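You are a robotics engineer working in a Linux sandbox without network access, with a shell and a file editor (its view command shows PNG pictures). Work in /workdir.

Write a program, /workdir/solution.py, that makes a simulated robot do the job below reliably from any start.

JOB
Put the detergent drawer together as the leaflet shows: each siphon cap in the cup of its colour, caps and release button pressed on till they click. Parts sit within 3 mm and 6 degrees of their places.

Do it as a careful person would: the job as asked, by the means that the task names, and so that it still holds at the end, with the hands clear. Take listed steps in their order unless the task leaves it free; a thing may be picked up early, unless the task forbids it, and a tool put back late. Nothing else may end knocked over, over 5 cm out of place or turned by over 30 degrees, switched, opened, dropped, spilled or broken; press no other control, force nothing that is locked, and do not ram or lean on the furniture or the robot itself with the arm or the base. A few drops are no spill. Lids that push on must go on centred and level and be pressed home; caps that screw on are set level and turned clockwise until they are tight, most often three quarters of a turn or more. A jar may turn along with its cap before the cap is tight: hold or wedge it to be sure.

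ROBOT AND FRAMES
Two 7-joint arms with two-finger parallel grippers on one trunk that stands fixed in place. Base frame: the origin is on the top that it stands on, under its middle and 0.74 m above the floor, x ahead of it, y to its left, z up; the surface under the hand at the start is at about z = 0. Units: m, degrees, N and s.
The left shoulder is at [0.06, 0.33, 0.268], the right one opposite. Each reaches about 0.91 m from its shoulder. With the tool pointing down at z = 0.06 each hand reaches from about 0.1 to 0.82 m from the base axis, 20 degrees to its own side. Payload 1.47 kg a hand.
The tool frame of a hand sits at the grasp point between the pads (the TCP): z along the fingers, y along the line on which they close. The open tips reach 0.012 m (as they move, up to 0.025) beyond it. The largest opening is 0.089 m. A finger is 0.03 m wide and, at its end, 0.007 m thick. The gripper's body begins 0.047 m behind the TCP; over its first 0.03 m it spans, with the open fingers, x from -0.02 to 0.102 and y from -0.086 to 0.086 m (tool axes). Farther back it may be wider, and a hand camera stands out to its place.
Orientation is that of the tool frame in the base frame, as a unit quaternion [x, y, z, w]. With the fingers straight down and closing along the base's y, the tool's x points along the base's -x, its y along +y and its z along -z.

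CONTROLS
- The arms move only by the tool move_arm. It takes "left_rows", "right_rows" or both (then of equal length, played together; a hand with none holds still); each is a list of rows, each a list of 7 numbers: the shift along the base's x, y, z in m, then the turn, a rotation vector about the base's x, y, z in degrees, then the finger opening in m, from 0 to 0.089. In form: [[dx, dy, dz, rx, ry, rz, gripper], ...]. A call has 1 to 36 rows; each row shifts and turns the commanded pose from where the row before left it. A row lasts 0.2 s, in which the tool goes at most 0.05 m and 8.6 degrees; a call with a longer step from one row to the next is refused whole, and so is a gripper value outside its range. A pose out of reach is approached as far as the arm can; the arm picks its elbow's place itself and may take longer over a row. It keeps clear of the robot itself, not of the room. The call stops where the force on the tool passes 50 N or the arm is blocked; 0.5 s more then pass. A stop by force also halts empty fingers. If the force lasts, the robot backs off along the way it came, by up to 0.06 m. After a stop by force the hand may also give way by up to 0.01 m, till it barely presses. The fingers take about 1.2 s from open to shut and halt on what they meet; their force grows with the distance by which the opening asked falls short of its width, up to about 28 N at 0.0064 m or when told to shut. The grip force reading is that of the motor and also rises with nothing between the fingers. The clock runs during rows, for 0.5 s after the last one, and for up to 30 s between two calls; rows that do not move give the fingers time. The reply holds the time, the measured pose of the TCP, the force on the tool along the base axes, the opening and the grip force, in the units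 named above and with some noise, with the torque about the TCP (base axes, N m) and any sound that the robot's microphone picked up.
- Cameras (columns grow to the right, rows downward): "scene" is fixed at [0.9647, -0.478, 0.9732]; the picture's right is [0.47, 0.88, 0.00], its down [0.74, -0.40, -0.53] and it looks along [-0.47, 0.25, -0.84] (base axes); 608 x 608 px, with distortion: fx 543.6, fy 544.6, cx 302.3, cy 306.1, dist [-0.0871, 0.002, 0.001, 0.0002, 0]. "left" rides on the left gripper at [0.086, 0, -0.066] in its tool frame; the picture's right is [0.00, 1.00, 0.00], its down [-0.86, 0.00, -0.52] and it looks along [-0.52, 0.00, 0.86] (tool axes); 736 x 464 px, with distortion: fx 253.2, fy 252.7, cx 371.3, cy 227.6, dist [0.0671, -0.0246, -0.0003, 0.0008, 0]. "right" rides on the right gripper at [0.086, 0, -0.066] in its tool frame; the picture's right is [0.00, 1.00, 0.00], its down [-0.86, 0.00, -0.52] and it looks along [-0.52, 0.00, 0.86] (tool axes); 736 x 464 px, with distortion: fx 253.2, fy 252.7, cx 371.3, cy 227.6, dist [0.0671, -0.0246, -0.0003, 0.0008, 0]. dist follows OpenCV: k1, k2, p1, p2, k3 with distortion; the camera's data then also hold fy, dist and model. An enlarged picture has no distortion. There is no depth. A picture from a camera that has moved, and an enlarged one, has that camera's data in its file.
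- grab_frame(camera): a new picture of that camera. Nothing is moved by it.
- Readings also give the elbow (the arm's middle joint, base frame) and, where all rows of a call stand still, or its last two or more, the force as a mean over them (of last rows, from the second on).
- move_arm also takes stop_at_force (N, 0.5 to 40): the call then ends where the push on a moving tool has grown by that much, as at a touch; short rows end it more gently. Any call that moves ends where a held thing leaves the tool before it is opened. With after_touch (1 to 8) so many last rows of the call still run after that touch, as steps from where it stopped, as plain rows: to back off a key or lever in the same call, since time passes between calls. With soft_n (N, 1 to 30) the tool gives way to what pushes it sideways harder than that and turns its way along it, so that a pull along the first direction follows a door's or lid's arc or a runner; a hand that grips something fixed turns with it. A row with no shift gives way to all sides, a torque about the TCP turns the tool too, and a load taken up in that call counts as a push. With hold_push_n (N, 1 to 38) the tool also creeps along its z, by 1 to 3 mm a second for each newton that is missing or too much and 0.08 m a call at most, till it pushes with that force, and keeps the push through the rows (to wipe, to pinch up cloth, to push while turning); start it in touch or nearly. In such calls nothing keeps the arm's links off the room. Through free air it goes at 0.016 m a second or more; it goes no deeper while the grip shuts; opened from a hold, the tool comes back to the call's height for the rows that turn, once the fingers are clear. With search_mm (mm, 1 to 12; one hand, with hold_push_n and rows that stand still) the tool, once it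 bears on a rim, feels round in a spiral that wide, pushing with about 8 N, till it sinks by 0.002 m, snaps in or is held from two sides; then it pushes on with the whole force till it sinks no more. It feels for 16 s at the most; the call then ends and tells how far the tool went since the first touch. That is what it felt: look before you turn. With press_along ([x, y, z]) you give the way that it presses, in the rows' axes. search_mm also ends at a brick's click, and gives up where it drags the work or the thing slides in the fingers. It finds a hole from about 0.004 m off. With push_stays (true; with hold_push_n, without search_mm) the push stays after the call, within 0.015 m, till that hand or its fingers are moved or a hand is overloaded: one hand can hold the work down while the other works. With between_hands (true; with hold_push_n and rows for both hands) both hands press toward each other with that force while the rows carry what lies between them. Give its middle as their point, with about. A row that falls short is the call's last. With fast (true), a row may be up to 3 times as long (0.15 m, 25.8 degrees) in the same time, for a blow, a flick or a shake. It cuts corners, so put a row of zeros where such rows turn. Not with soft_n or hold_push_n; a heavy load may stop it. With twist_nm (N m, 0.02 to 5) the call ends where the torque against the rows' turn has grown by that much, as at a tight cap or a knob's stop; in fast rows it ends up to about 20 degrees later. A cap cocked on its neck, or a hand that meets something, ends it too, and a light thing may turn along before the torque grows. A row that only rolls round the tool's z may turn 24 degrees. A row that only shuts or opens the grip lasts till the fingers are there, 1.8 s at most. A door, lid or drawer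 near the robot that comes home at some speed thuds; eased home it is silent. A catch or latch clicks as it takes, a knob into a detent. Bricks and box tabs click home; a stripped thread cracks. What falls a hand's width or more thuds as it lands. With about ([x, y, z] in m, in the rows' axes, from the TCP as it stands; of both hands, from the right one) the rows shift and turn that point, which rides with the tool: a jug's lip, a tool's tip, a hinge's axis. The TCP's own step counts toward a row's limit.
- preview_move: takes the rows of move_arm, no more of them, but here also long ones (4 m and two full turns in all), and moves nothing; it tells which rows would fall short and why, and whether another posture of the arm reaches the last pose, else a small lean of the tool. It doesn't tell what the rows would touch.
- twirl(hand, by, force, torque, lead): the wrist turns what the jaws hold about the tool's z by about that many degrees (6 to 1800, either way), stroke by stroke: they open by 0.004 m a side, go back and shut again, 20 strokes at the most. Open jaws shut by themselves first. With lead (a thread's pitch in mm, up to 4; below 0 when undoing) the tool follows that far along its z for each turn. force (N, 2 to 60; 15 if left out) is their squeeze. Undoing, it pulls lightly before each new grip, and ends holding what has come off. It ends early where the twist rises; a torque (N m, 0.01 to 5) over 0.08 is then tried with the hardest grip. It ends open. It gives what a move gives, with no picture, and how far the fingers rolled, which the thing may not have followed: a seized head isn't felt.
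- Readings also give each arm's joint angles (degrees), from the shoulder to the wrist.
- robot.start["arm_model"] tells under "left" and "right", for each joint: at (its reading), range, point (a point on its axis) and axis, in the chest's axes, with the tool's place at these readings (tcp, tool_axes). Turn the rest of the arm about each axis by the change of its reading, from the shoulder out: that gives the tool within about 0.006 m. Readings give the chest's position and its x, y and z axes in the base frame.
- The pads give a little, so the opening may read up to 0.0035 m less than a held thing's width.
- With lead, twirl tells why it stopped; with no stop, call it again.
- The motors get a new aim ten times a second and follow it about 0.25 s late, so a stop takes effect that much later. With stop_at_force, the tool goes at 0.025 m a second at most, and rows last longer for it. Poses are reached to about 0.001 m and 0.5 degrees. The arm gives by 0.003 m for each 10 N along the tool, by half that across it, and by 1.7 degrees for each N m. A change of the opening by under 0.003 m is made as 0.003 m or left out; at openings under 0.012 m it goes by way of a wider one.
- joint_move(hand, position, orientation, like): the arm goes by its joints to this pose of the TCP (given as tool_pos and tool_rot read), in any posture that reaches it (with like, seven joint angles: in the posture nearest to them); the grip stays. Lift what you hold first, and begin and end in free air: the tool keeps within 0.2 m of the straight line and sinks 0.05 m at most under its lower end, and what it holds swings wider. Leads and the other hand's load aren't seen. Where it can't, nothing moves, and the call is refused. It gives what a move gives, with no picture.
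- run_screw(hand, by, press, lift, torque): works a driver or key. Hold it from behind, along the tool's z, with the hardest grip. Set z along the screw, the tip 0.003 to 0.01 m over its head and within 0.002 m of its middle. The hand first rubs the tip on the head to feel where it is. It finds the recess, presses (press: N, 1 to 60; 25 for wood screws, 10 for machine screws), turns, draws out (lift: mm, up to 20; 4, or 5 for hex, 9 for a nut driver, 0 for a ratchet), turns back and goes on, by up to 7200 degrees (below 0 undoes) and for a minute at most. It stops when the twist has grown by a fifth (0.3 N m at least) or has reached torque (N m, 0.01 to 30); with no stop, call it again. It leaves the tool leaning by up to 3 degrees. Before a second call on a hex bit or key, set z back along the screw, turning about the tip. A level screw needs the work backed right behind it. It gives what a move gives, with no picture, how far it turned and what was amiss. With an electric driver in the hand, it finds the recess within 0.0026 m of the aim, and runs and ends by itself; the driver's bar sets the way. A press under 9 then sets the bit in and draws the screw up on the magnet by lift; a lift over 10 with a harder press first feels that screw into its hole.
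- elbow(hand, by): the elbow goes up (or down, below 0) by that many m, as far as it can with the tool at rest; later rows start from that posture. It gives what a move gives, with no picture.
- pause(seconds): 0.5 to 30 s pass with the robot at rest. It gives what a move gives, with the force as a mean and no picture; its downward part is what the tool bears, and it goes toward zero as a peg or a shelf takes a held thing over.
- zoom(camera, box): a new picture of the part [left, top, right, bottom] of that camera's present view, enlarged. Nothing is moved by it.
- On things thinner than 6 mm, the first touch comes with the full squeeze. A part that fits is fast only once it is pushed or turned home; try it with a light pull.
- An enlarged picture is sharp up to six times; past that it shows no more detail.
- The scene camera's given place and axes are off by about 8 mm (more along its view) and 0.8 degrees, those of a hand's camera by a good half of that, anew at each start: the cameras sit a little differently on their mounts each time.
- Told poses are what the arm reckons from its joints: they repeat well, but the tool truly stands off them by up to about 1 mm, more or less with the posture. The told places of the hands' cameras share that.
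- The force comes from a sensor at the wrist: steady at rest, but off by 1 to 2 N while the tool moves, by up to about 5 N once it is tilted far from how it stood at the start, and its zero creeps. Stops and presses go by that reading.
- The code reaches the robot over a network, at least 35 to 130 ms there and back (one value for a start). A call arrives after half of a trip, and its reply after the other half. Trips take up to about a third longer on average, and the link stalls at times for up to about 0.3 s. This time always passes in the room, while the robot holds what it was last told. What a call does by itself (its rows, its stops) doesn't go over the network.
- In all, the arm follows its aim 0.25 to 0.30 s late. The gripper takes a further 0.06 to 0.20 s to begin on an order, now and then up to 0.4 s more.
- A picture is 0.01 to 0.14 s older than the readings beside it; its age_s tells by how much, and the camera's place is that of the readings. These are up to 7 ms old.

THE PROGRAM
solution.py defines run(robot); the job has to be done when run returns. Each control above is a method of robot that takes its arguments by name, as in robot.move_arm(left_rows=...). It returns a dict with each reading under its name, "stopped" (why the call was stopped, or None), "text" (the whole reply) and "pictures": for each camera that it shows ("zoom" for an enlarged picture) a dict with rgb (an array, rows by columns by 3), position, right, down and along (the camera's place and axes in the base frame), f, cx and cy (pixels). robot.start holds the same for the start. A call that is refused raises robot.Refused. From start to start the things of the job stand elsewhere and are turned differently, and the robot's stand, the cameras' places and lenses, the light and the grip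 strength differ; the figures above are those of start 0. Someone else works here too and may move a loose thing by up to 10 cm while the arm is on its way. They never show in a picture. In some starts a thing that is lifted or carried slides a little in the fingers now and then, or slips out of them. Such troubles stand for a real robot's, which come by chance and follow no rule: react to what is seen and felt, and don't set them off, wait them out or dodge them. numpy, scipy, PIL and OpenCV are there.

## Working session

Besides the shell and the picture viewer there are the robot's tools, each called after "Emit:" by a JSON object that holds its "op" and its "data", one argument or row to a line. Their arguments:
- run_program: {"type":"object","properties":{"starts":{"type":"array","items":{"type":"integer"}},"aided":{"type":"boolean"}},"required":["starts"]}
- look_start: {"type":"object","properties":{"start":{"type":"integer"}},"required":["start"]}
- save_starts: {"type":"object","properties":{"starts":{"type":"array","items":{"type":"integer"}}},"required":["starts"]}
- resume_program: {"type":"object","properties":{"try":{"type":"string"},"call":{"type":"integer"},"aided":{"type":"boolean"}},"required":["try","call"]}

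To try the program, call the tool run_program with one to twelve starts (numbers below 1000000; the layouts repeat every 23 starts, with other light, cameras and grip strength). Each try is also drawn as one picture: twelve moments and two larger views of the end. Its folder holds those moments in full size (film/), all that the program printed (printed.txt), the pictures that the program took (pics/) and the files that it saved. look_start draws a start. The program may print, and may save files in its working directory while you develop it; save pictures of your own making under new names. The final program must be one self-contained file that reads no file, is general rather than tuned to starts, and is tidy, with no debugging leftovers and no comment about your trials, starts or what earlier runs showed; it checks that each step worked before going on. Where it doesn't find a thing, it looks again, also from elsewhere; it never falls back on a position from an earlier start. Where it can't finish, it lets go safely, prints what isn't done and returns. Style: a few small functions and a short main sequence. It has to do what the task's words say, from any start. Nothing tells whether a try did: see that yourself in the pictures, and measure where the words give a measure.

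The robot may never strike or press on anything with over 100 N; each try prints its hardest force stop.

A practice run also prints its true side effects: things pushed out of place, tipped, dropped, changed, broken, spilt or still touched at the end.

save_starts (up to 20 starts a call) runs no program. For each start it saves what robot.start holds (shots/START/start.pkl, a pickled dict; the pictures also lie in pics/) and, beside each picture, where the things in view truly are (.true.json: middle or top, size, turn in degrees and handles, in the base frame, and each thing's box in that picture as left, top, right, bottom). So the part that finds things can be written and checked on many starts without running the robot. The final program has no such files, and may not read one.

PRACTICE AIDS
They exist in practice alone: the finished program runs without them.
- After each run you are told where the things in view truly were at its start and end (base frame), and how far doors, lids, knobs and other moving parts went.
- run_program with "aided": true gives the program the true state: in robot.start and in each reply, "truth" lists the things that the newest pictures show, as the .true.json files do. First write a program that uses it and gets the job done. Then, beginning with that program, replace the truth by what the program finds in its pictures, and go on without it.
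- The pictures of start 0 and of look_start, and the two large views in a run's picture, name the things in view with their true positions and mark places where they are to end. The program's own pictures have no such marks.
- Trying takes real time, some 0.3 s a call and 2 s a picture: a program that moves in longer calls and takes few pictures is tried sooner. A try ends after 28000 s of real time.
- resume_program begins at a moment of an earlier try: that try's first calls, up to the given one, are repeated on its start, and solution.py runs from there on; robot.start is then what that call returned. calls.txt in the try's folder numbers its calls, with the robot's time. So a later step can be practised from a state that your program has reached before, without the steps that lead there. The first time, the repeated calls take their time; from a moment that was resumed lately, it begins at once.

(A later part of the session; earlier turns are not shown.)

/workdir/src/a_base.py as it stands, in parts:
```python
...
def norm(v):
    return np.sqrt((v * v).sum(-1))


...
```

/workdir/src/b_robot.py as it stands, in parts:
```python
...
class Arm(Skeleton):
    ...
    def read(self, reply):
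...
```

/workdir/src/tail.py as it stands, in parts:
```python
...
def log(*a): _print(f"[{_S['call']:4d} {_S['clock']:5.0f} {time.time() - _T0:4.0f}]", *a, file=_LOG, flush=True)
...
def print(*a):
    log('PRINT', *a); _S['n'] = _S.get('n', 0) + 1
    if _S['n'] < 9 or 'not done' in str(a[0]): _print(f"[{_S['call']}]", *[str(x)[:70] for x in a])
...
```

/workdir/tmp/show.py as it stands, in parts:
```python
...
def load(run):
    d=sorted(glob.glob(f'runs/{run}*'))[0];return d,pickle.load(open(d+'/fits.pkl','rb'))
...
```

Emit:
{"op": "run_program", "data": {
  "starts": [116,118,122,125,128,129,130,131,132,133,134,135],
  "aided": true
}}

```text
start 116: the program ran to its end; ended at 600 s after 395 calls; force stops 0; side effects: none; picture: runs/027_start116/film.png
truly, at the start (base frame, m): detergent drawer middle [0.332, 0.354, 0.023], turned 135.0 degrees; drawer divider middle [0.25, 0.097, 0.036], turned -133.0 degrees; liquid flap middle [0.218, 0.127, 0.035], turned -43.0 degrees; softener cup middle [0.276, -0.012, 0.016], turned 54.0 degrees; bleach cup middle [0.407, 0.178, 0.016], turned -135.0 degrees; cup cover middle [0.467, 0.538, 0.009], turned 42.0 degrees; drawer front middle [0.539, 0.44, 0.029], turned -46.0 degrees; blue siphon cap middle [0.292, 0.221, 0.008], turned 167.0 degrees; release button middle [0.438, 0.234, 0.009], turned -33.0 degrees; slotted block middle [0.234, 0.112, 0.01], turned -133.0 degrees; leaflet middle [0.633, 0.183, 0.133], turned -132.0 degrees
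truly, at the end (base frame, m): detergent drawer middle [0.333, 0.353, 0.023], turned 134.0 degrees; drawer divider middle [0.33, 0.356, 0.032], turned -45.0 degrees; liquid flap middle [0.324, 0.405, 0.031], turned -45.0 degrees; softener cup middle [0.343, 0.301, 0.02], turned 134.0 degrees; bleach cup middle [0.293, 0.352, 0.02], turned 135.0 degrees; cup cover middle [0.322, 0.322, 0.045], turned 135.0 degrees; drawer front middle [0.411, 0.275, 0.03], turned 134.0 degrees; blue siphon cap middle [0.36, 0.284, 0.03], turned -125.0 degrees; green siphon cap middle [0.283, 0.362, 0.03], turned -67.0 degrees; release button middle [0.255, 0.388, 0.039], turned 145.0 degrees; leaflet middle [0.633, 0.183, 0.133], turned -132.0 degrees; slotted block middle [0.233, 0.113, 0.01], turned -133.0 degrees
clock 599.6 calls 395 pics 140 cpu 126 wall 1797

start 118: the program ran to its end; ended at 608 s after 395 calls; force stops 0; side effects: none; picture: runs/027_start118/film.png
truly, at the start (base frame, m): detergent drawer middle [0.286, 0.342, 0.023], turned -102.0 degrees; drawer divider middle [0.163, -0.067, 0.036], turned -172.0 degrees; liquid flap middle [0.157, -0.023, 0.035], turned -82.0 degrees; softener cup middle [0.055, 0.177, 0.016], turned 107.0 degrees; bleach cup middle [0.344, 0.12, 0.016], turned -141.0 degrees; cup cover middle [0.39, 0.493, 0.009], turned -47.0 degrees; drawer front middle [0.574, 0.352, 0.029], turned -55.0 degrees; blue siphon cap middle [0.494, 0.383, 0.008], turned -13.0 degrees; green siphon cap middle [0.146, 0.124, 0.008], turned -178.0 degrees; release button middle [0.52, 0.449, 0.009], turned -49.0 degrees; leaflet middle [0.6, 0.158, 0.133], turned -138.0 degrees; slotted block middle [0.16, -0.045, 0.01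], turned -172.0 degrees
truly, at the end (base frame, m): detergent drawer middle [0.29, 0.34, 0.023], turned -102.0 degrees; drawer divider middle [0.289, 0.337, 0.032], turned -102.0 degrees; liquid flap middle [0.252, 0.303, 0.031], turned -102.0 degrees; softener cup middle [0.328, 0.377, 0.02], turned -102.0 degrees; bleach cup middle [0.313, 0.307, 0.02], turned -102.0 degrees; cup cover middle [0.321, 0.348, 0.045], turned -102.0 degrees; drawer front middle [0.312, 0.448, 0.03], turned -102.0 degrees; blue siphon cap middle [0.332, 0.401, 0.03], turned 15.0 degrees; green siphon cap middle [0.31, 0.294, 0.03], turned -70.0 degrees; release button middle [0.304, 0.256, 0.039], turned -45.0 degrees; cordless toothbrush middle [-0.451, -0.568, 0.143], turned -135.0 degrees; leaflet middle [0.6, 0.158, 0.133], turned -138.0 degrees
[173] blue cap: it is not where it was
clock 607.6 calls 395 pics 138 cpu 121 wall 1796

start 122: the program ran to its end; ended at 676 s after 384 calls; force stops 0; side effects: none; picture: runs/027_start122/film.png
truly, at the start (base frame, m): detergent drawer middle [0.274, 0.411, 0.023], turned 22.0 degrees; drawer divider middle [0.249, 0.085, 0.036], turned -107.0 degrees; liquid flap middle [0.207, 0.098, 0.035], turned -17.0 degrees; softener cup middle [0.076, 0.137, 0.016], turned 27.0 degrees; bleach cup middle [0.377, 0.303, 0.016], turned 132.0 degrees; cup cover middle [0.51, 0.346, 0.009], turned 53.0 degrees; drawer front middle [0.523, 0.518, 0.029], turned 94.0 degrees; blue siphon cap middle [0.407, 0.188, 0.008], turned 113.0 degrees; green siphon cap middle [0.191, 0.207, 0.008], turned 101.0 degrees; release button middle [0.43, 0.391, 0.009], turned -149.0 degrees; leaflet middle [0.549, 0.098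, 0.133], turned -136.0 degrees; slotted block middle [0.228, 0.091, 0.01], turned -107.0 degrees
truly, at the end (base frame, m): detergent drawer middle [0.276, 0.415, 0.023], turned 23.0 degrees; drawer divider middle [0.28, 0.416, 0.032], turned 23.0 degrees; liquid flap middle [0.328, 0.404, 0.031], turned 23.0 degrees; softener cup middle [0.224, 0.424, 0.02], turned 23.0 degrees; bleach cup middle [0.29, 0.451, 0.02], turned 23.0 degrees; cup cover middle [0.68, 0.509, 0.009], turned -35.0 degrees; drawer front middle [0.523, 0.518, 0.029], turned 94.0 degrees; blue siphon cap middle [0.202, 0.415, 0.03], turned -51.0 degrees; green siphon cap middle [0.302, 0.456, 0.03], turned 86.0 degrees; release button middle [0.43, 0.391, 0.009], turned -149.0 degrees; cordless toothbrush middle [-0.38, -0.497, 0.143], turned -135.0 degrees; cordless flosser middle [-0.444, -0.561, 0.141], turned -135.0 degrees
[291] green cap: it has slipped out of the fingers
[341] cover: it has slipped out of the fingers
[368] cover: no way to take it
[370] cover: no way to take it
[372] cover: no way to take it
[373] cover: no way to take it
[374] cover: no way to take it
[375] cover: no way to take it
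[384] the cover could not be fitted; not done: cover, button, front
clock 676.0 calls 384 pics 125 cpu 161 wall 1923

start 125: the program ran to its end; ended at 1185 s after 684 calls; force stops 0; side effects: none; picture: runs/027_start125/film.png
truly, at the start (base frame, m): detergent drawer middle [0.361, -0.361, 0.023], turned 138.0 degrees; drawer divider middle [0.554, -0.51, 0.036], turned -44.0 degrees; liquid flap middle [0.523, -0.542, 0.035], turned 46.0 degrees; softener cup middle [0.23, -0.446, 0.016], turned -73.0 degrees; bleach cup middle [0.555, -0.668, 0.016], turned -127.0 degrees; cup cover middle [0.188, -0.15, 0.009], turned 48.0 degrees; drawer front middle [0.052, -0.07, 0.029], turned -44.0 degrees; blue siphon cap middle [0.507, -0.39, 0.008], turned 50.0 degrees; green siphon cap middle [0.291, -0.535, 0.008], turned -38.0 degrees; release button middle [0.333, -0.163, 0.009], turned -163.0 degrees; leaflet middle [0.549, -0.142, 0.133], turned -35.0 degrees
truly, at the end (base frame, m): detergent drawer middle [0.281, -0.221, 0.023], turned -159.0 degrees; drawer divider middle [0.278, -0.222, 0.032], turned 21.0 degrees; liquid flap middle [0.23, -0.209, 0.031], turned -159.0 degrees; softener cup middle [0.334, -0.234, 0.02], turned -159.0 degrees; bleach cup middle [0.266, -0.258, 0.02], turned -160.0 degrees; cup cover middle [0.305, -0.244, 0.045], turned -160.0 degrees; drawer front middle [0.341, -0.157, 0.055], turned -69.0 degrees; blue siphon cap middle [0.356, -0.225, 0.03], turned 32.0 degrees; green siphon cap middle [0.254, -0.262, 0.03], turned -98.0 degrees; release button middle [0.218, -0.278, 0.039], turned -22.0 degrees; leaflet middle [0.594, -0.07, 0.133], turned -52.0 degrees; slotted block middle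 [0.538, -0.526, 0.01], turned -44.0 degrees
[411] front: the drawer is not where it was
[452] front: not found: drawer
[498] front: not found: drawer
[542] front: not found: drawer
[570] front: it has slipped out of the fingers
[603] front: the front is not where it was
[646] front: the front is not where it was
[650] front: the front is not where it was
[684] the front could not be fitted; not done: front
clock 1184.3 calls 684 pics 261 cpu 333 wall 3712

start 128: the program ran to its end; ended at 541 s after 361 calls; force stops 0; side effects: none; picture: runs/027_start128/film.png
truly, at the start (base frame, m): detergent drawer middle [0.382, -0.265, 0.023], turned -124.0 degrees; drawer divider middle [0.485, -0.437, 0.036], turned -15.0 degrees; liquid flap middle [0.474, -0.479, 0.035], turned 75.0 degrees; softener cup middle [0.158, -0.268, 0.016], turned -27.0 degrees; bleach cup middle [0.673, -0.513, 0.016], turned 165.0 degrees; cup cover middle [0.213, 0.034, 0.009], turned 135.0 degrees; drawer front middle [0.152, -0.118, 0.029], turned 16.0 degrees; blue siphon cap middle [0.31, -0.082, 0.008], turned 33.0 degrees; green siphon cap middle [0.582, -0.608, 0.008], turned -49.0 degrees; release button middle [0.358, -0.123, 0.009], turned -11.0 degrees; leaflet middle [0.503, -0.019, 0.133], turned -51.0 degrees; slotted block middle [0.48, -0.458, 0.01], turned -15.0 degrees
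truly, at the end (base frame, m): detergent drawer middle [0.384, -0.263, 0.023], turned -125.0 degrees; drawer divider middle [0.382, -0.267, 0.032], turned 55.0 degrees; liquid flap middle [0.335, -0.283, 0.031], turned 56.0 degrees; softener cup middle [0.435, -0.244, 0.02], turned -125.0 degrees; bleach cup middle [0.394, -0.303, 0.02], turned -125.0 degrees; cup cover middle [0.417, -0.269, 0.045], turned -124.0 degrees; drawer front middle [0.447, -0.173, 0.03], turned -125.0 degrees; blue siphon cap middle [0.448, -0.224, 0.03], turned 43.0 degrees; green siphon cap middle [0.386, -0.314, 0.03], turned 55.0 degrees; release button middle [0.365, -0.347, 0.039], turned 113.0 degrees; leaflet middle [0.503, -0.019, 0.133], turned -51.0 degrees; slotted block middle [0.48, -0.458, 0.01], turned -15.0 degrees
clock 540.5 calls 361 pics 134 cpu 105 wall 1573

start 129: the program ran to its end; ended at 733 s after 513 calls; force stops 0; side effects: none; picture: runs/027_start129/film.png
truly, at the start (base frame, m): detergent drawer middle [0.294, -0.295, 0.023], turned 104.0 degrees; drawer divider middle [0.529, -0.394, 0.036], turned -45.0 degrees; liquid flap middle [0.498, -0.426, 0.035], turned 45.0 degrees; softener cup middle [0.594, -0.639, 0.016], turned -43.0 degrees; bleach cup middle [0.727, -0.484, 0.016], turned -141.0 degrees; drawer front middle [0.203, 0.029, 0.029], turned 152.0 degrees; blue siphon cap middle [0.388, -0.205, 0.008], turned -39.0 degrees; green siphon cap middle [0.374, -0.525, 0.008], turned 88.0 degrees; release button middle [0.489, -0.256, 0.009], turned -3.0 degrees; leaflet middle [0.533, -0.074, 0.133], turned -43.0 degrees; slotted block middle [0.514, -0.41, 0.01], turned -45.0 degrees
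truly, at the end (base frame, m): detergent drawer middle [0.295, -0.295, 0.023], turned 104.0 degrees; drawer divider middle [0.294, -0.291, 0.032], turned -76.0 degrees; liquid flap middle [0.313, -0.246, 0.031], turned 104.0 degrees; softener cup middle [0.278, -0.345, 0.02], turned 104.0 degrees; bleach cup middle [0.26, -0.275, 0.02], turned 104.0 degrees; cup cover middle [0.271, -0.316, 0.045], turned 104.0 degrees; drawer front middle [0.322, -0.402, 0.03], turned 104.0 degrees; blue siphon cap middle [0.284, -0.368, 0.03], turned 66.0 degrees; green siphon cap middle [0.257, -0.263, 0.03], turned -85.0 degrees; release button middle [0.246, -0.225, 0.039], turned -82.0 degrees; slotted block middle [0.514, -0.41, 0.01], turned -45.0 degrees; leaflet middle [0.533, -0.074, 0.133], turned -43.0 degrees
clock 731.8 calls 513 pics 159 cpu 143 wall 2242

start 130: the program ran to its end; ended at 677 s after 420 calls; force stops 0; side effects: none; picture: runs/027_start130/film.png
truly, at the start (base frame, m): detergent drawer middle [0.302, 0.234, 0.023], turned -167.0 degrees; drawer divider middle [0.174, 0.022, 0.036], turned -139.0 degrees; liquid flap middle [0.145, 0.055, 0.035], turned -49.0 degrees; softener cup middle [0.208, 0.404, 0.016], turned 77.0 degrees; bleach cup middle [0.065, -0.123, 0.016], turned 99.0 degrees; cup cover middle [0.307, 0.508, 0.009], turned 100.0 degrees; drawer front middle [0.506, 0.526, 0.029], turned -176.0 degrees; blue siphon cap middle [0.405, 0.472, 0.008], turned -139.0 degrees; green siphon cap middle [-0.001, 0.15, 0.008], turned -169.0 degrees; release button middle [0.498, 0.333, 0.009], turned 52.0 degrees; leaflet middle [0.518, 0.098, 0.133], turned -138.0 degrees; slotted block middle [0.159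, 0.039, 0.01], turned -139.0 degrees
truly, at the end (base frame, m): detergent drawer middle [0.307, 0.231, 0.023], turned -167.0 degrees; drawer divider middle [0.303, 0.231, 0.032], turned -167.0 degrees; liquid flap middle [0.258, 0.25, 0.031], turned 13.0 degrees; softener cup middle [0.357, 0.212, 0.02], turned -167.0 degrees; bleach cup middle [0.287, 0.196, 0.02], turned -167.0 degrees; cup cover middle [0.327, 0.206, 0.045], turned -167.0 degrees; drawer front middle [0.414, 0.256, 0.03], turned -167.0 degrees; blue siphon cap middle [0.381, 0.218, 0.03], turned -156.0 degrees; green siphon cap middle [0.274, 0.193, 0.03], turned -118.0 degrees; release button middle [0.237, 0.183, 0.039], turned -46.0 degrees; leaflet middle [0.518, 0.098, 0.133], turned -138.0 degrees; cordless toothbrush middle [-0.451, -0.497, 0.143], turned -135.0 degrees; slotted block middle [0.159, 0.039, 0.01], turned -139.0 degrees; cordless flosser middle [-0.514, -0.56, 0.141], turned -135.0 degrees
clock 676.7 calls 420 pics 143 cpu 146 wall 1994

start 131: the program ran to its end; ended at 572 s after 375 calls; force stops 0; side effects: none; picture: runs/027_start131/film.png
truly, at the start (base frame, m): detergent drawer middle [0.379, 0.34, 0.023], turned -44.0 degrees; drawer divider middle [0.207, 0.023, 0.036], turned -116.0 degrees; liquid flap middle [0.167, 0.042, 0.035], turned -26.0 degrees; softener cup middle [0.181, 0.225, 0.016], turned 55.0 degrees; bleach cup middle [0.395, 0.155, 0.016], turned -89.0 degrees; cup cover middle [0.455, 0.582, 0.009], turned 180.0 degrees; drawer front middle [0.585, 0.48, 0.029], turned -167.0 degrees; blue siphon cap middle [0.295, 0.246, 0.008], turned -156.0 degrees; green siphon cap middle [0.29, 0.158, 0.008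], turned -145.0 degrees; release button middle [0.508, 0.426, 0.009], turned 57.0 degrees; leaflet middle [0.534, 0.048, 0.133], turned -133.0 degrees; slotted block middle [0.187, 0.032, 0.01], turned -116.0 degrees
truly, at the end (base frame, m): detergent drawer middle [0.385, 0.34, 0.023], turned -44.0 degrees; drawer divider middle [0.387, 0.337, 0.032], turned -44.0 degrees; liquid flap middle [0.395, 0.289, 0.031], turned 136.0 degrees; softener cup middle [0.373, 0.392, 0.02], turned -44.0 degrees; bleach cup middle [0.426, 0.342, 0.02], turned -44.0 degrees; cup cover middle [0.395, 0.371, 0.045], turned -44.0 degrees; drawer front middle [0.305, 0.417, 0.03], turned -44.0 degrees; blue siphon cap middle [0.356, 0.408, 0.03], turned 171.0 degrees; green siphon cap middle [0.435, 0.333, 0.03], turned -45.0 degrees; release button middle [0.463, 0.307, 0.039], turned -59.0 degrees; leaflet middle [0.534, 0.048, 0.133], turned -133.0 degrees
clock 570.8 calls 375 pics 137 cpu 105 wall 1733

start 132: the program ran to its end; ended at 533 s after 310 calls; force stops 0; side effects: none; picture: runs/027_start132/film.png
truly, at the start (base frame, m): detergent drawer middle [0.275, -0.452, 0.023], turned -106.0 degrees; drawer divider middle [0.559, -0.517, 0.036], turned -41.0 degrees; liquid flap middle [0.53, -0.55, 0.035], turned 49.0 degrees; softener cup middle [0.709, -0.654, 0.016], turned -34.0 degrees; bleach cup middle [0.442, -0.325, 0.016], turned 106.0 degrees; cup cover middle [0.188, -0.014, 0.009], turned -40.0 degrees; drawer front middle [0.356, -0.149, 0.029], turned 46.0 degrees; blue siphon cap middle [0.379, -0.271, 0.008], turned -105.0 degrees; green siphon cap middle [0.468, -0.609, 0.008], turned 43.0 degrees; release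 button middle [0.198, -0.279, 0.009], turned 154.0 degrees; leaflet middle [0.583, -0.163, 0.133], turned -51.0 degrees
truly, at the end (base frame, m): detergent drawer middle [0.276, -0.454, 0.023], turned -107.0 degrees; drawer divider middle [0.275, -0.457, 0.032], turned -107.0 degrees; liquid flap middle [0.236, -0.487, 0.031], turned 74.0 degrees; softener cup middle [0.318, -0.42, 0.02], turned -107.0 degrees; bleach cup middle [0.297, -0.488, 0.02], turned -107.0 degrees; cup cover middle [0.188, -0.014, 0.009], turned -40.0 degrees; drawer front middle [0.356, -0.149, 0.029], turned 46.0 degrees; blue siphon cap middle [0.325, -0.397, 0.03], turned -81.0 degrees; green siphon cap middle [0.293, -0.501, 0.03], turned -8.0 degrees; release button middle [0.198, -0.279, 0.009], turned 154.0 degrees
[160] blue cap: it has slipped out of the fingers
[283] cover: no way there
[308] cover: no way to take it
[309] cover: no way to take it
[310] cover: no way to take it
[310] cover: no way to take it
[310] cover: no way to take it
[310] cover: no way to take it
[310] the cover could not be fitted; not done: cover, button, front
clock 532.5 calls 310 pics 104 cpu 151 wall 1521

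start 133: the program ran to its end; ended at 284 s after 140 calls; force stops 0; side effects: none; picture: runs/027_start133/film.png
truly, at the start (base frame, m): detergent drawer middle [0.273, -0.307, 0.023], turned 39.0 degrees; drawer divider middle [0.47, -0.398, 0.036], turned -54.0 degrees; liquid flap middle [0.435, -0.424, 0.035], turned 36.0 degrees; softener cup middle [0.658, -0.459, 0.016], turned -77.0 degrees; bleach cup middle [0.365, -0.539, 0.016], turned -86.0 degrees; cup cover middle [0.13, -0.153, 0.009], turned 26.0 degrees; drawer front middle [0.017, -0.128, 0.029], turned -32.0 degrees; blue siphon cap middle [0.247, -0.094, 0.008], turned 138.0 degrees; green siphon cap middle [0.613, -0.604, 0.008], turned -37.0 degrees; release button middle [0.22, 0.061, 0.009], turned -82.0 degrees; leaflet middle [0.514, -0.082, 0.133], turned -47.0 degrees; slotted block middle [0.453, -0.411, 0.01], turned -54.0 degrees
truly, at the end (base frame, m): detergent drawer middle [0.273, -0.306, 0.023], turned 39.0 degrees; drawer divider middle [0.276, -0.304, 0.032], turned -141.0 degrees; liquid flap middle [0.38, -0.336, 0.027], turned 37.0 degrees; softener cup middle [0.658, -0.459, 0.016], turned -77.0 degrees; bleach cup middle [0.365, -0.539, 0.016], turned -86.0 degrees; cup cover middle [0.13, -0.153, 0.009], turned 26.0 degrees; drawer front middle [0.017, -0.128, 0.029], turned -32.0 degrees; blue siphon cap middle [0.247, -0.094, 0.008], turned 138.0 degrees; green siphon cap middle [0.613, -0.604, 0.008], turned -37.0 degrees; release button middle [0.22, 0.061, 0.009], turned -82.0 degrees
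[95] flap: it has slipped out of the fingers
[108] flap: it is not where it was
[136] flap: no way to take it
[137] flap: no way to take it
[138] flap: no way to take it
[139] flap: no way to take it
[140] flap: no way to take it
[140] flap: no way to take it
[140] the flap could not be fitted; not done: flap, blue cup, green cup, blue cap, green cap, cover, button, front
clock 284.4 calls 140 pics 48 cpu 121 wall 829

start 134: the program ran to its end; ended at 564 s after 310 calls; force stops 0; side effects: none; picture: runs/027_start134/film.png
truly, at the start (base frame, m): detergent drawer middle [0.393, 0.213, 0.023], turned 56.0 degrees; drawer divider middle [0.243, 0.011, 0.036], turned -122.0 degrees; liquid flap middle [0.205, 0.034, 0.035], turned -32.0 degrees; softener cup middle [0.113, 0.092, 0.016], turned 23.0 degrees; bleach cup middle [0.208, 0.262, 0.016], turned -108.0 degrees; cup cover middle [0.385, 0.583, 0.009], turned -161.0 degrees; drawer front middle [0.7, 0.558, 0.029], turned -123.0 degrees; blue siphon cap middle [0.605, 0.352, 0.008], turned -29.0 degrees; green siphon cap middle [0.1, -0.063, 0.008], turned -46.0 degrees; release button middle [0.688, 0.412, 0.009], turned -147.0 degrees; leaflet middle [0.505, 0.024, 0.133], turned -134.0 degrees; slotted block middle [0.224, 0.022, 0.01], turned -122.0 degrees
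truly, at the end (base frame, m): detergent drawer middle [0.394, 0.214, 0.023], turned 56.0 degrees; drawer divider middle [0.396, 0.217, 0.032], turned -124.0 degrees; liquid flap middle [0.442, 0.234, 0.031], turned 56.0 degrees; softener cup middle [0.346, 0.193, 0.02], turned 56.0 degrees; bleach cup middle [0.385, 0.254, 0.02], turned 56.0 degrees; cup cover middle [0.385, 0.583, 0.009], turned -161.0 degrees; drawer front middle [0.7, 0.558, 0.029], turned -123.0 degrees; blue siphon cap middle [0.332, 0.173, 0.03], turned -45.0 degrees; green siphon cap middle [0.646, 0.544, 0.008], turned -66.0 degrees; release button middle [0.688, 0.412, 0.009], turned -147.0 degrees
[163] green cup: it has slipped out of the fingers
[278] green cap: it has slipped out of the fingers
[289] green cap: the green cap is not where it was
[309] green cap: no way to take it
[310] green cap: no way to take it
[310] green cap: no way to take it
[310] green cap: no way to take it
[310] green cap: no way to take it
[310] the green cap could not be fitted; not done: green cap, cover, button, front
clock 563.6 calls 310 pics 111 cpu 211 wall 1702

start 135: the program ran to its end; ended at 386 s after 227 calls; force stops 0; side effects: none; picture: runs/027_start135/film.png
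truly, at the start (base frame, m): detergent drawer middle [0.272, -0.435, 0.023], turned 121.0 degrees; drawer divider middle [0.532, -0.467, 0.036], turned -17.0 degrees; liquid flap middle [0.519, -0.509, 0.035], turned 73.0 degrees; softener cup middle [0.389, -0.347, 0.016], turned 98.0 degrees; bleach cup middle [0.786, -0.532, 0.016], turned 139.0 degrees; cup cover middle [0.169, -0.156, 0.009], turned -31.0 degrees; drawer front middle [0.005, -0.13, 0.029], turned -57.0 degrees; blue siphon cap middle [0.194, -0.051, 0.008], turned 179.0 degrees; green siphon cap middle [0.389, -0.63, 0.008], turned -131.0 degrees; release button middle [0.178, -0.303, 0.009], turned -118.0 degrees; leaflet middle [0.525, -0.049, 0.133], turned -52.0 degrees; slotted block middle [0.526, -0.488, 0.01], turned -17.0 degrees
truly, at the end (base frame, m): detergent drawer middle [0.273, -0.437, 0.023], turned 121.0 degrees; drawer divider middle [0.27, -0.433, 0.032], turned -59.0 degrees; liquid flap middle [0.276, -0.384, 0.031], turned 121.0 degrees; softener cup middle [0.27, -0.49, 0.02], turned 121.0 degrees; bleach cup middle [0.234, -0.428, 0.02], turned 121.0 degrees; cup cover middle [0.169, -0.156, 0.009], turned -31.0 degrees; drawer front middle [0.005, -0.13, 0.029], turned -57.0 degrees; blue siphon cap middle [0.194, -0.051, 0.008], turned 179.0 degrees; green siphon cap middle [0.389, -0.63, 0.008], turned -131.0 degrees; release button middle [0.178, -0.303, 0.009], turned -118.0 degrees; leaflet middle [0.525, -0.049, 0.133], turned -52.0 degrees
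[167] blue cap: the blue cap is not where it was
[171] blue cap: the blue cap is not where it was
[175] blue cap: the blue cap is not where it was
[179] blue cap: the blue cap is not where it was
[183] blue cap: the blue cap is not where it was
[187] blue cap: the blue cap is not where it was
[191] blue cap: the blue cap is not where it was
[195] blue cap: the blue cap is not where it was
[227] the blue cap could not be fitted; not done: blue cap, green cap, cover, button, front
clock 385.3 calls 227 pics 100 cpu 113 wall 1112
```

```bash
cd /workdir && W=170 tmp/lg 027_start125 388 420
```

```text
[388 603 1781] mv r n1 d[0. 0. 0.] o0.0 -> p [282.8 -331.5 115.8] F [0. 0. -0.1] w0.0 g22.8 
[389 605 1785] joint_move r dq1.7 q[43 -38 -31 156 108 -12 92] -> p [457.7 -318.9 233.8] F [0.1 0.3 0.5] w0.0 g22.9 
[390 606 1788] joint_move r dq0.7 q[5 -48 3 163 70 26 99] -> p [438.1 -245.2 302.7] F [0.2 -0.2 1.] w0.0 g22.3 
[391 608 1791] joint_move r dq1.5 q[-33 -57 36 170 33 65 105] -> p [282.2 -332. 134.6] F [-0.4 0. 0.6] w0.0 g22.1 
[392 610 1796] mv r n7 d[0.6 0.7 -51.7] r[-0.1 0.3 0.] o0.0 -> p [283.6 -330.9 82.5] F [-0.3 0.3 0.3] w0.0 g23.0 
[393 613 1807] mv r n17 d[0. 0. -26.4] o0.0 saf=25 -> p [284.6 -330.8 76.7] F [0.5 0.1 1.9] w0.0 g21.9 heard: snap / stopped in row 11 (right hand): force by as much as w
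[394 614 1810] mv r n3 d[0. 0. 38.] o0.0 -> p [283.7 -330.8 114.3] F [-0.3 0. 0.2] w0.0 g22.3 
[395 616 1813] mv r n1 d[0. 0. 0.] o89.0 -> p [283.6 -330.9 114.] F [-0.4 0.1 0.2] w88.8 g0.0 
[395 616 1813] -> True
[395 616 1813] FIT_PART front
[395 616 1814] PICK_UP
[395 616 1814] APPROACH
[396 619 1818] mv r n1 d[0. 0. 0.] o20.0 -> p [283.7 -330.9 114.] F [-0.3 0.1 0.3] w19.6 g0.1 
[397 621 1823] joint_move r dq0.5 q[71 -56 36 169 32 66 31] -> p [8. -115.9 134.5] F [-0.1 0.2 0.8] w19.6 g0.0 
[397 621 1823] LOOK front
[397 621 1823] IDENTIFY ['front'] [54.9 -68.3 28.4]
[398 621 1826] rec front q0.94 e464 c[54.1 -68. 28.] yaw-43.7 z[0.0, -0.0, 1.0] ERR[2.1 2. -1.] yaw-44.0 tilt0
[398 621 1826] fit front q0.96 e479 c[54.2 -68.2 27.6] yaw-43.7 z[-0.0, 0.0, 1.0] d[-0.7 0.1 -0.8] r[0.1 0.5 -0.2] ERR[2.2 1.8 -1.4] yaw-44.0 tilt0
[398 621 1826] fit front q0.94 e457 c[54.2 -68.2 27.8] yaw-43.7 z[-0.01, 0.0, 1.0] d[-0.7 0.1 -0.6] r[0.1 0.3 -0.2] ERR[2.2 1.8 -1.2] yaw-44.0 tilt0
[400 625 1831] mv r n5 d[-0.7 0.2 -44.3] r[0.2 0.5 -0.3] o20.0 -> p [8. -115.5 90.3] F [-0.1 0.1 0.5] w19.6 g0.1 
[401 625 1832] fit front q0.86 e356 c[54.1 -68.3 27.1] yaw-43.7 z[0.01, 0.01, 1.0] d[-0. -0.1 -0.5] r[-0.1 0.5 -0.] ERR[2.1 1.7 -1.9] yaw-44.0 tilt0
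[401 625 1832] fit front q0.85 e342 c[54.2 -68.3 27.4] yaw-43.7 z[0.0, 0.0, 1.0] d[0. -0.1 -0.2] r[0. 0.2 0.] ERR[2.2 1.7 -1.6] yaw-44.0 tilt0
[402 626 1835] mv r n6 d[-0.2 0.3 -23.1] r[-0.1 0.9 -0.2] o20.0 saf=5 -> p [8.7 -115.6 67.3] F [-0.1 0.3 0.6] w19.6 g0.0 
[403 628 1838] mv r n1 d[0. 0. 0.] o0.0 -> p [8.1 -114.9 67.2] F [-0.3 0.7 0.7] w11.5 g27.9 
[404 630 1843] mv r n7 d[0. 0. 93.] o0.0 -> p [8. -115.3 160.5] F [-0.3 0.5 -0.2] w11.5 g27.6 
[405 630 1844] fit front q0.90 e280 c[53.7 -68.3 119.7] yaw-43.7 z[0.02, 0.01, 1.0] d[-0.4 0. -0.4] r[-0.2 0.1 0.3] ERR[2.7 1.7 -2.3] yaw-44.0 tilt0
[405 630 1844] fit front q0.89 e271 c[53.7 -68.4 119.4] yaw-43.7 z[0.02, 0.01, 1.0] d[-0.4 -0.1 -0.8] r[-0.4 0.2 0.3] ERR[2.7 1.6 -2.6] yaw-44.0 tilt0
[405 630 1844] fit front q0.88 e261 c[53.2 -69. 119.3] yaw-43.7 z[0.01, 0.01, 1.0] d[-1. -0.7 -0.9] r[-0.3 -0.1 0.3] ERR[2.2 1. -2.7] yaw-44.0 tilt0
[405 630 1844] grasp w 12.0 cost 2.8 onward 1.4 lean 1.0
[405 630 1844] INSERT front
[406 633 1852] joint_move r dq1.6 q[32 -30 16 150 13 60 79] -> p [256.6 -81.3 195.1] F [0.1 0.2 -0.1] w11.5 g28.0 
[407 635 1858] joint_move r dq1.6 q[-6 -3 -1 132 -1 50 125] -> p [488.5 -381.9 160.3] F [-0.2 0.2 -0.1] w11.5 g27.5 
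[407 635 1858] LINE_UP front [0. 0. 50.]
[408 635 1860] fit drawer q0.68 e1088 c[366.4 -361.5 22.6] yaw139.2 z[-0.01, 0.0, 1.0] d[0.6 -2.8 -0.7] r[0.1 -0.1 -0.] ERR[2.4 0.5 -0.4] yaw139.0 tilt0
[408 635 1860] fit drawer q0.68 e1092 c[366.6 -361.6 22.8] yaw139.2 z[-0.01, 0.0, 1.0] d[0.7 -2.9 -0.5] r[0.1 -0.1 -0.] ERR[2.6 0.4 -0.2] yaw139.0 tilt0
[409 635 1863] fit front q0.84 e295 c[449.6 -429.4 119.7] yaw139.5 z[-0.01, -0.0, 1.0] d[0.1 0.4 -0.4] r[0.3 0.3 0.2] ERR[2.6 0.6 -2.3] yaw139.0 tilt1
[409 635 1863] fit front q0.84 e296 c[449.8 -428.5 119.] yaw139.4 z[0.0, -0.01, 1.0] d[0.3 1.2 -1.2] r[1.1 0.7 0.1] ERR[2.8 1.5 -3.] yaw139.0 tilt1
[409 635 1863] fit front q0.86 e314 c[449.4 -429.1 119.1] yaw139.5 z[-0.0, -0.02, 1.0] d[-0.1 0.7 -1.] r[1.5 0.4 0.2] ERR[2.4 0.9 -2.9] yaw139.0 tilt1
[410 638 1868] mv r n3 d[0.1 -4.1 -39.7] r[-0.2 -0.2 -0.4] o0.0 -> p [488.5 -386.6 120.] F [-0.1 0.3 -0.1] w11.5 g27.8 
[411 638 1869] fit drawer q0.58 e398 c[366.2 -361.5 22.3] yaw139.2 z[-0.01, 0.0, 1.0] d[-0.2 -0.1 -0.2] r[0.1 0.2 0.] ERR[2.2 0.5 -0.7] yaw139.0 tilt0
[411 638 1869] fit drawer q0.58 e397 c[366.2 -361.5 22.4] yaw139.2 z[-0.01, 0.0, 1.0] d[-0.2 -0.1 -0.2] r[0. 0.2 0.] ERR[2.2 0.5 -0.6] yaw139.0 tilt0
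[411 638 1869] PRINT front: the drawer is not where it was
[411 638 1869] RECOVER
[412 640 1874] mv r n3 d[0. 0. 40.] o0.0 -> p [488.2 -387.1 160.] F [-0.2 0.2 -0.2] w11.5 g27.9 
[412 640 1874] LOOK_ROUND drawer 0
[412 640 1874] FACE [366.4 -361.5 0.] 330 -131.3
[413 642 1879] joint_move r dq0.6 q[-6 -34 0 131 0 83 129] -> p [363.8 -362.3 330.2] F [-0.1 0.3 -0.2] w11.5 g27.2 
[414 642 1881] FACE [366.4 -361.5 0.] 330 45.0
[415 646 1895] joint_move r dq0.5 q[26 -38 -23 130 -14 85 -36] -> p [364.7 -362.1 330.8] F [-0.2 0.4 -0.1] w11.5 g28.2 
[417 646 1899] FACE [281.3 174.7 18.] 260
[418 652 1916] joint_move r dq1.4 q[51 -2 -3 102 0 79 -58] -> p [377.5 23.7 332.3] F [-0.2 0. -0.2] w11.5 g27.5 
[419 654 1919] joint_move r dq0.6 q[67 14 0 91 0 75 -68] -> p [279.3 174. 279.5] F [-0.3 0.7 0.] w11.5 g28.0 
[419 654 1919] IDENTIFY ['drawer'] [281.3 174.7 18.]
[420 654 1921] rec drawer nothing
[420 654 1921] FACE [-82.5 -239.7 18.] 260
```

View /workdir/runs/027_start125/film.png

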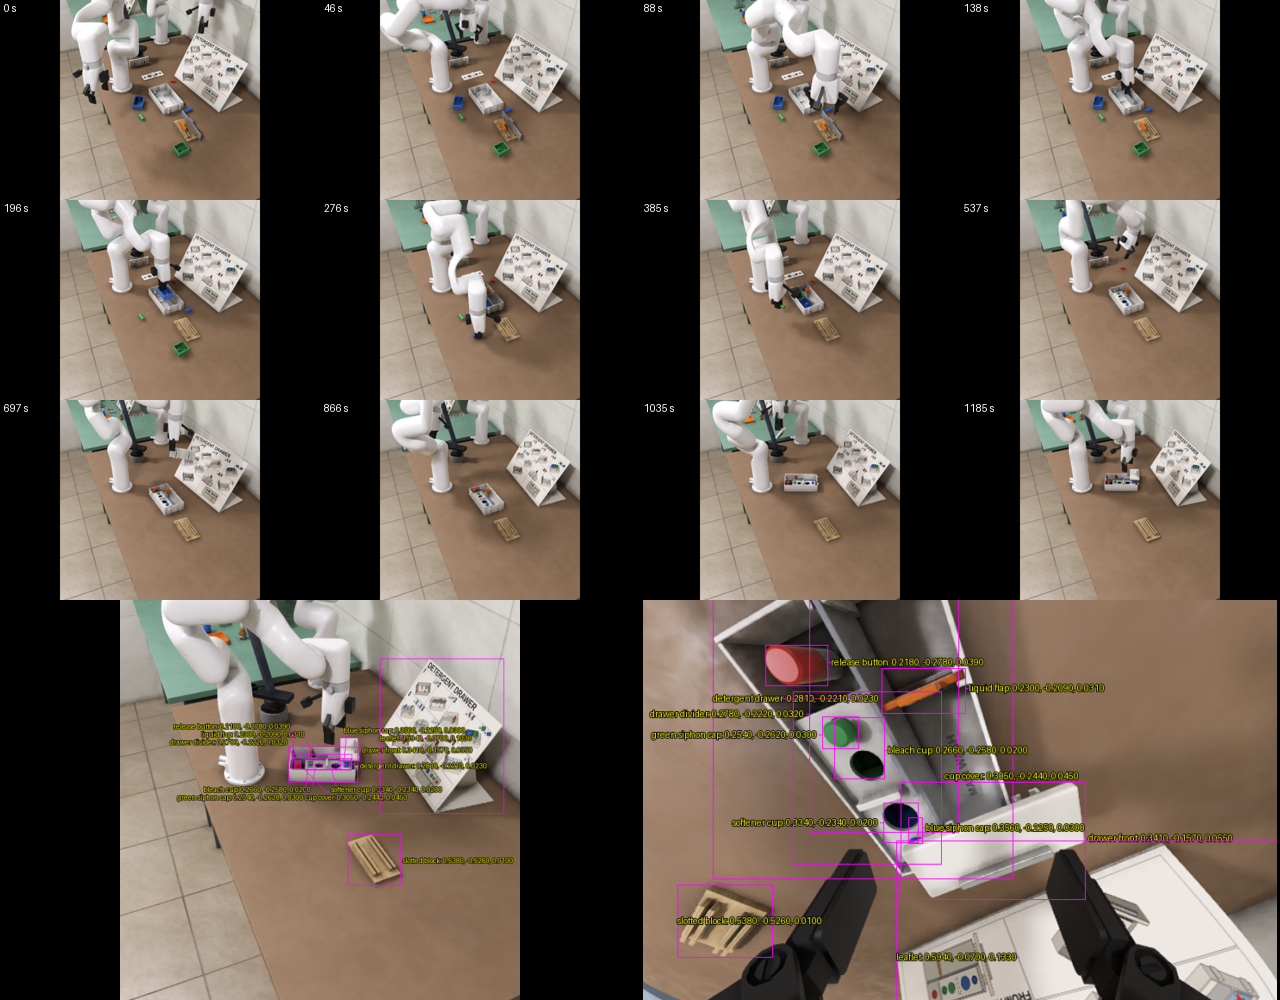

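```bash
cd /workdir && python3 - <<'EOF'
import re,pickle,numpy as np
L=open('runs/027_start125/log.txt').read().split('\n')
for l in L:
    m=re.match(r'\[\s*(\d+)',l)
    if not m or int(m[1])<420 or int(m[1])>600: continue
    f=re.search(r'F \[([^\]]*)\]',l)
    if f and np.linalg.norm([float(x) for x in f[1].split()])>1.3 or 'stopped' in l or 'heard' in l or 'LIKE' in l or 'PRINT' in l or 'rec drawer q' in l and float(l.split(' q')[1][:4])>.55: print(re.sub(r'\s+',' ',l)[:200])
d=pickle.load(open('runs/027_start125/fits.pkl','rb'))['views']
last={}
for n,v in sorted(d.items()):
    for k in ('leaflet','drawer'):
        t=v['truth'].get(k)
        if t and (k not in last or np.linalg.norm(np.subtract(t['centre'],last[k]))>.004):
            last[k]=t['centre'];print(v['call'],k,t['centre'],t['yaw'])
EOF
```

```text
[ 446 709 2101] joint_move r dq10.5 q[-39 0 -28 113 21 71 151] LIKE[-49. -0. -17. 113. 21. 71. 151.] -> p [ 312.9 -724.6 263.1] F [-0.2 -0.1 -0.2] w11.5 g28.2 
[ 452 716 2124] PRINT front: not found: drawer
[ 498 802 2412] PRINT front: not found: drawer
[ 502 814 2456] joint_move r dq10.5 q[ -6 5 10 87 -8 88 -63] LIKE[ 4. 5. -1. 86. -8. 88. -63.] -> p [ 558.9 -334. 377.3] F [-0.1 0.2 -0.3] w11.5 g27.7 
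[ 542 891 2738] PRINT front: not found: drawer
[ 549 909 2803] rec drawer q0.79 e1376 c[ 366.3 -360.1 23.3] yaw139.2 z[0.0, -0.0, 1.0] ERR[2.3 1.9 0.3] yaw139.0 tilt0
[ 554 923 2854] joint_move r dq10.3 q[ 23 3 51 127 -3 51 106] LIKE[ 33. 3. 40. 126. -3. 51. 106.] -> p [193.1 105.3 158.6] F [-0.4 -0.6 -0.1] w11.5 g28.2 
[ 556 925 2861] move_arm r n4 d[ -1.5 -0.1 -50.4] r[-0.1 0.2 0.2] o0.0 -> p [191.9 106.1 109.9] F [-0.4 0.1 2.7] w11.5 g27.9 
[ 558 926 2866] move_arm r n3 d[ -9.9 6.2 -35.8] r[ -8.7 -13.1 -0. ] o0.0 -> p [182.4 113. 74.6] F [-0.7 -1. 3.2] w11.5 g27.7 
[ 559 927 2869] move_arm r n7 d[ 0. 0. -6.] r[0. 0. 0.] o0.0 stop_at_force=2 -> p [182.4 112.7 74.7] F [ 0.1 -0.5 1.2] w11.5 g27.5 stopped in row 2 (right hand): the force on the tool changed by as mu
[ 563 938 2890] joint_move r dq10.7 q[ 54 3 11 130 -1 47 -84] LIKE[ 65. 4. 0. 129. -0. 47. -85.] -> p [249.6 77.1 134.9] F [-0.2 -0.1 0.7] w88.8 g0.1 
[ 570 946 2911] move_arm r n7 d[ 0. 0. 88.9] r[0. 0. 0.] o0.0 -> p [248.9 78. 137.7] F [-0.2 -0.3 0.3] w0.0 g21.1 stopped in row 6 (right hand): the held thing left the tool; the commanded pose is now
[ 570 946 2911] PRINT front: it has slipped out of the fingers
[ 573 950 2920] joint_move r dq11.9 q[ 53 -1 12 127 0 54 -70] LIKE[ 65. -0. 0. 127. -0. 54. -70.] -> p [247.6 75.4 174.8] F [-0.2 -0.1 0.4] w88.8 g0.2 
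[ 575 956 2933] joint_move r dq16.8 q[ 48 -1 17 127 0 54 155] LIKE[ 65. -0. -0. 127. 0. 54. 155.] -> p [247.7 74.8 174.2] F [ 0.1 -0.1 1. ] w88.8 g0.1 
[ 577 960 2942] joint_move r dq17.5 q[ 48 -1 18 127 0 54 20] LIKE[ 65. -0. 0. 127. 0. 54. 20.] -> p [247.1 75.6 174. ] F [ 0.1 -0.1 0.7] w88.8 g0.1 
[ 586 986 3008] move_arm r n1 d[0. 0. 0.] r[0. 0. 0.] o0.0 -> p [217.8 21.7 42.6] F [-0.1 -0.2 2.3] w80.0 g27.0 
[ 593 1001 3058] move_arm r n7 d[ -0.2 3.9 -99.4] r[-13.9 -0.2 0.2] o0.0 -> p [248.6 115.7 53.7] F [0.6 3.6 6.2] w80.0 g26.9 
[ 595 1002 3062] move_arm r n1 d[ -2.3 -5.5 -12.6] r[-2.2 0.5 0.3] o0.0 -> p [249.1 118.2 48.3] F [ 2.5 4.8 21.2] w80.0 g26.9 
[ 596 1004 3065] move_arm r n7 d[ 0. 0. -6.] r[0. 0. 0.] o0.0 stop_at_force=2 -> p [249.1 118.6 48.1] F [-0.4 0. 0.6] w80.0 g26.7 stopped in row 4 (right hand): the force on the tool changed by as muc
15 leaflet [0.549, -0.142, 0.133] -35.0
15 drawer [0.361, -0.361, 0.023] 138.0
548 leaflet [0.581, -0.074, 0.133] -48.0
555 drawer [0.281, -0.227, 0.023] -159.0
621 leaflet [0.594, -0.07, 0.133] -52.0
675 drawer [0.281, -0.221, 0.023] -159.0
```

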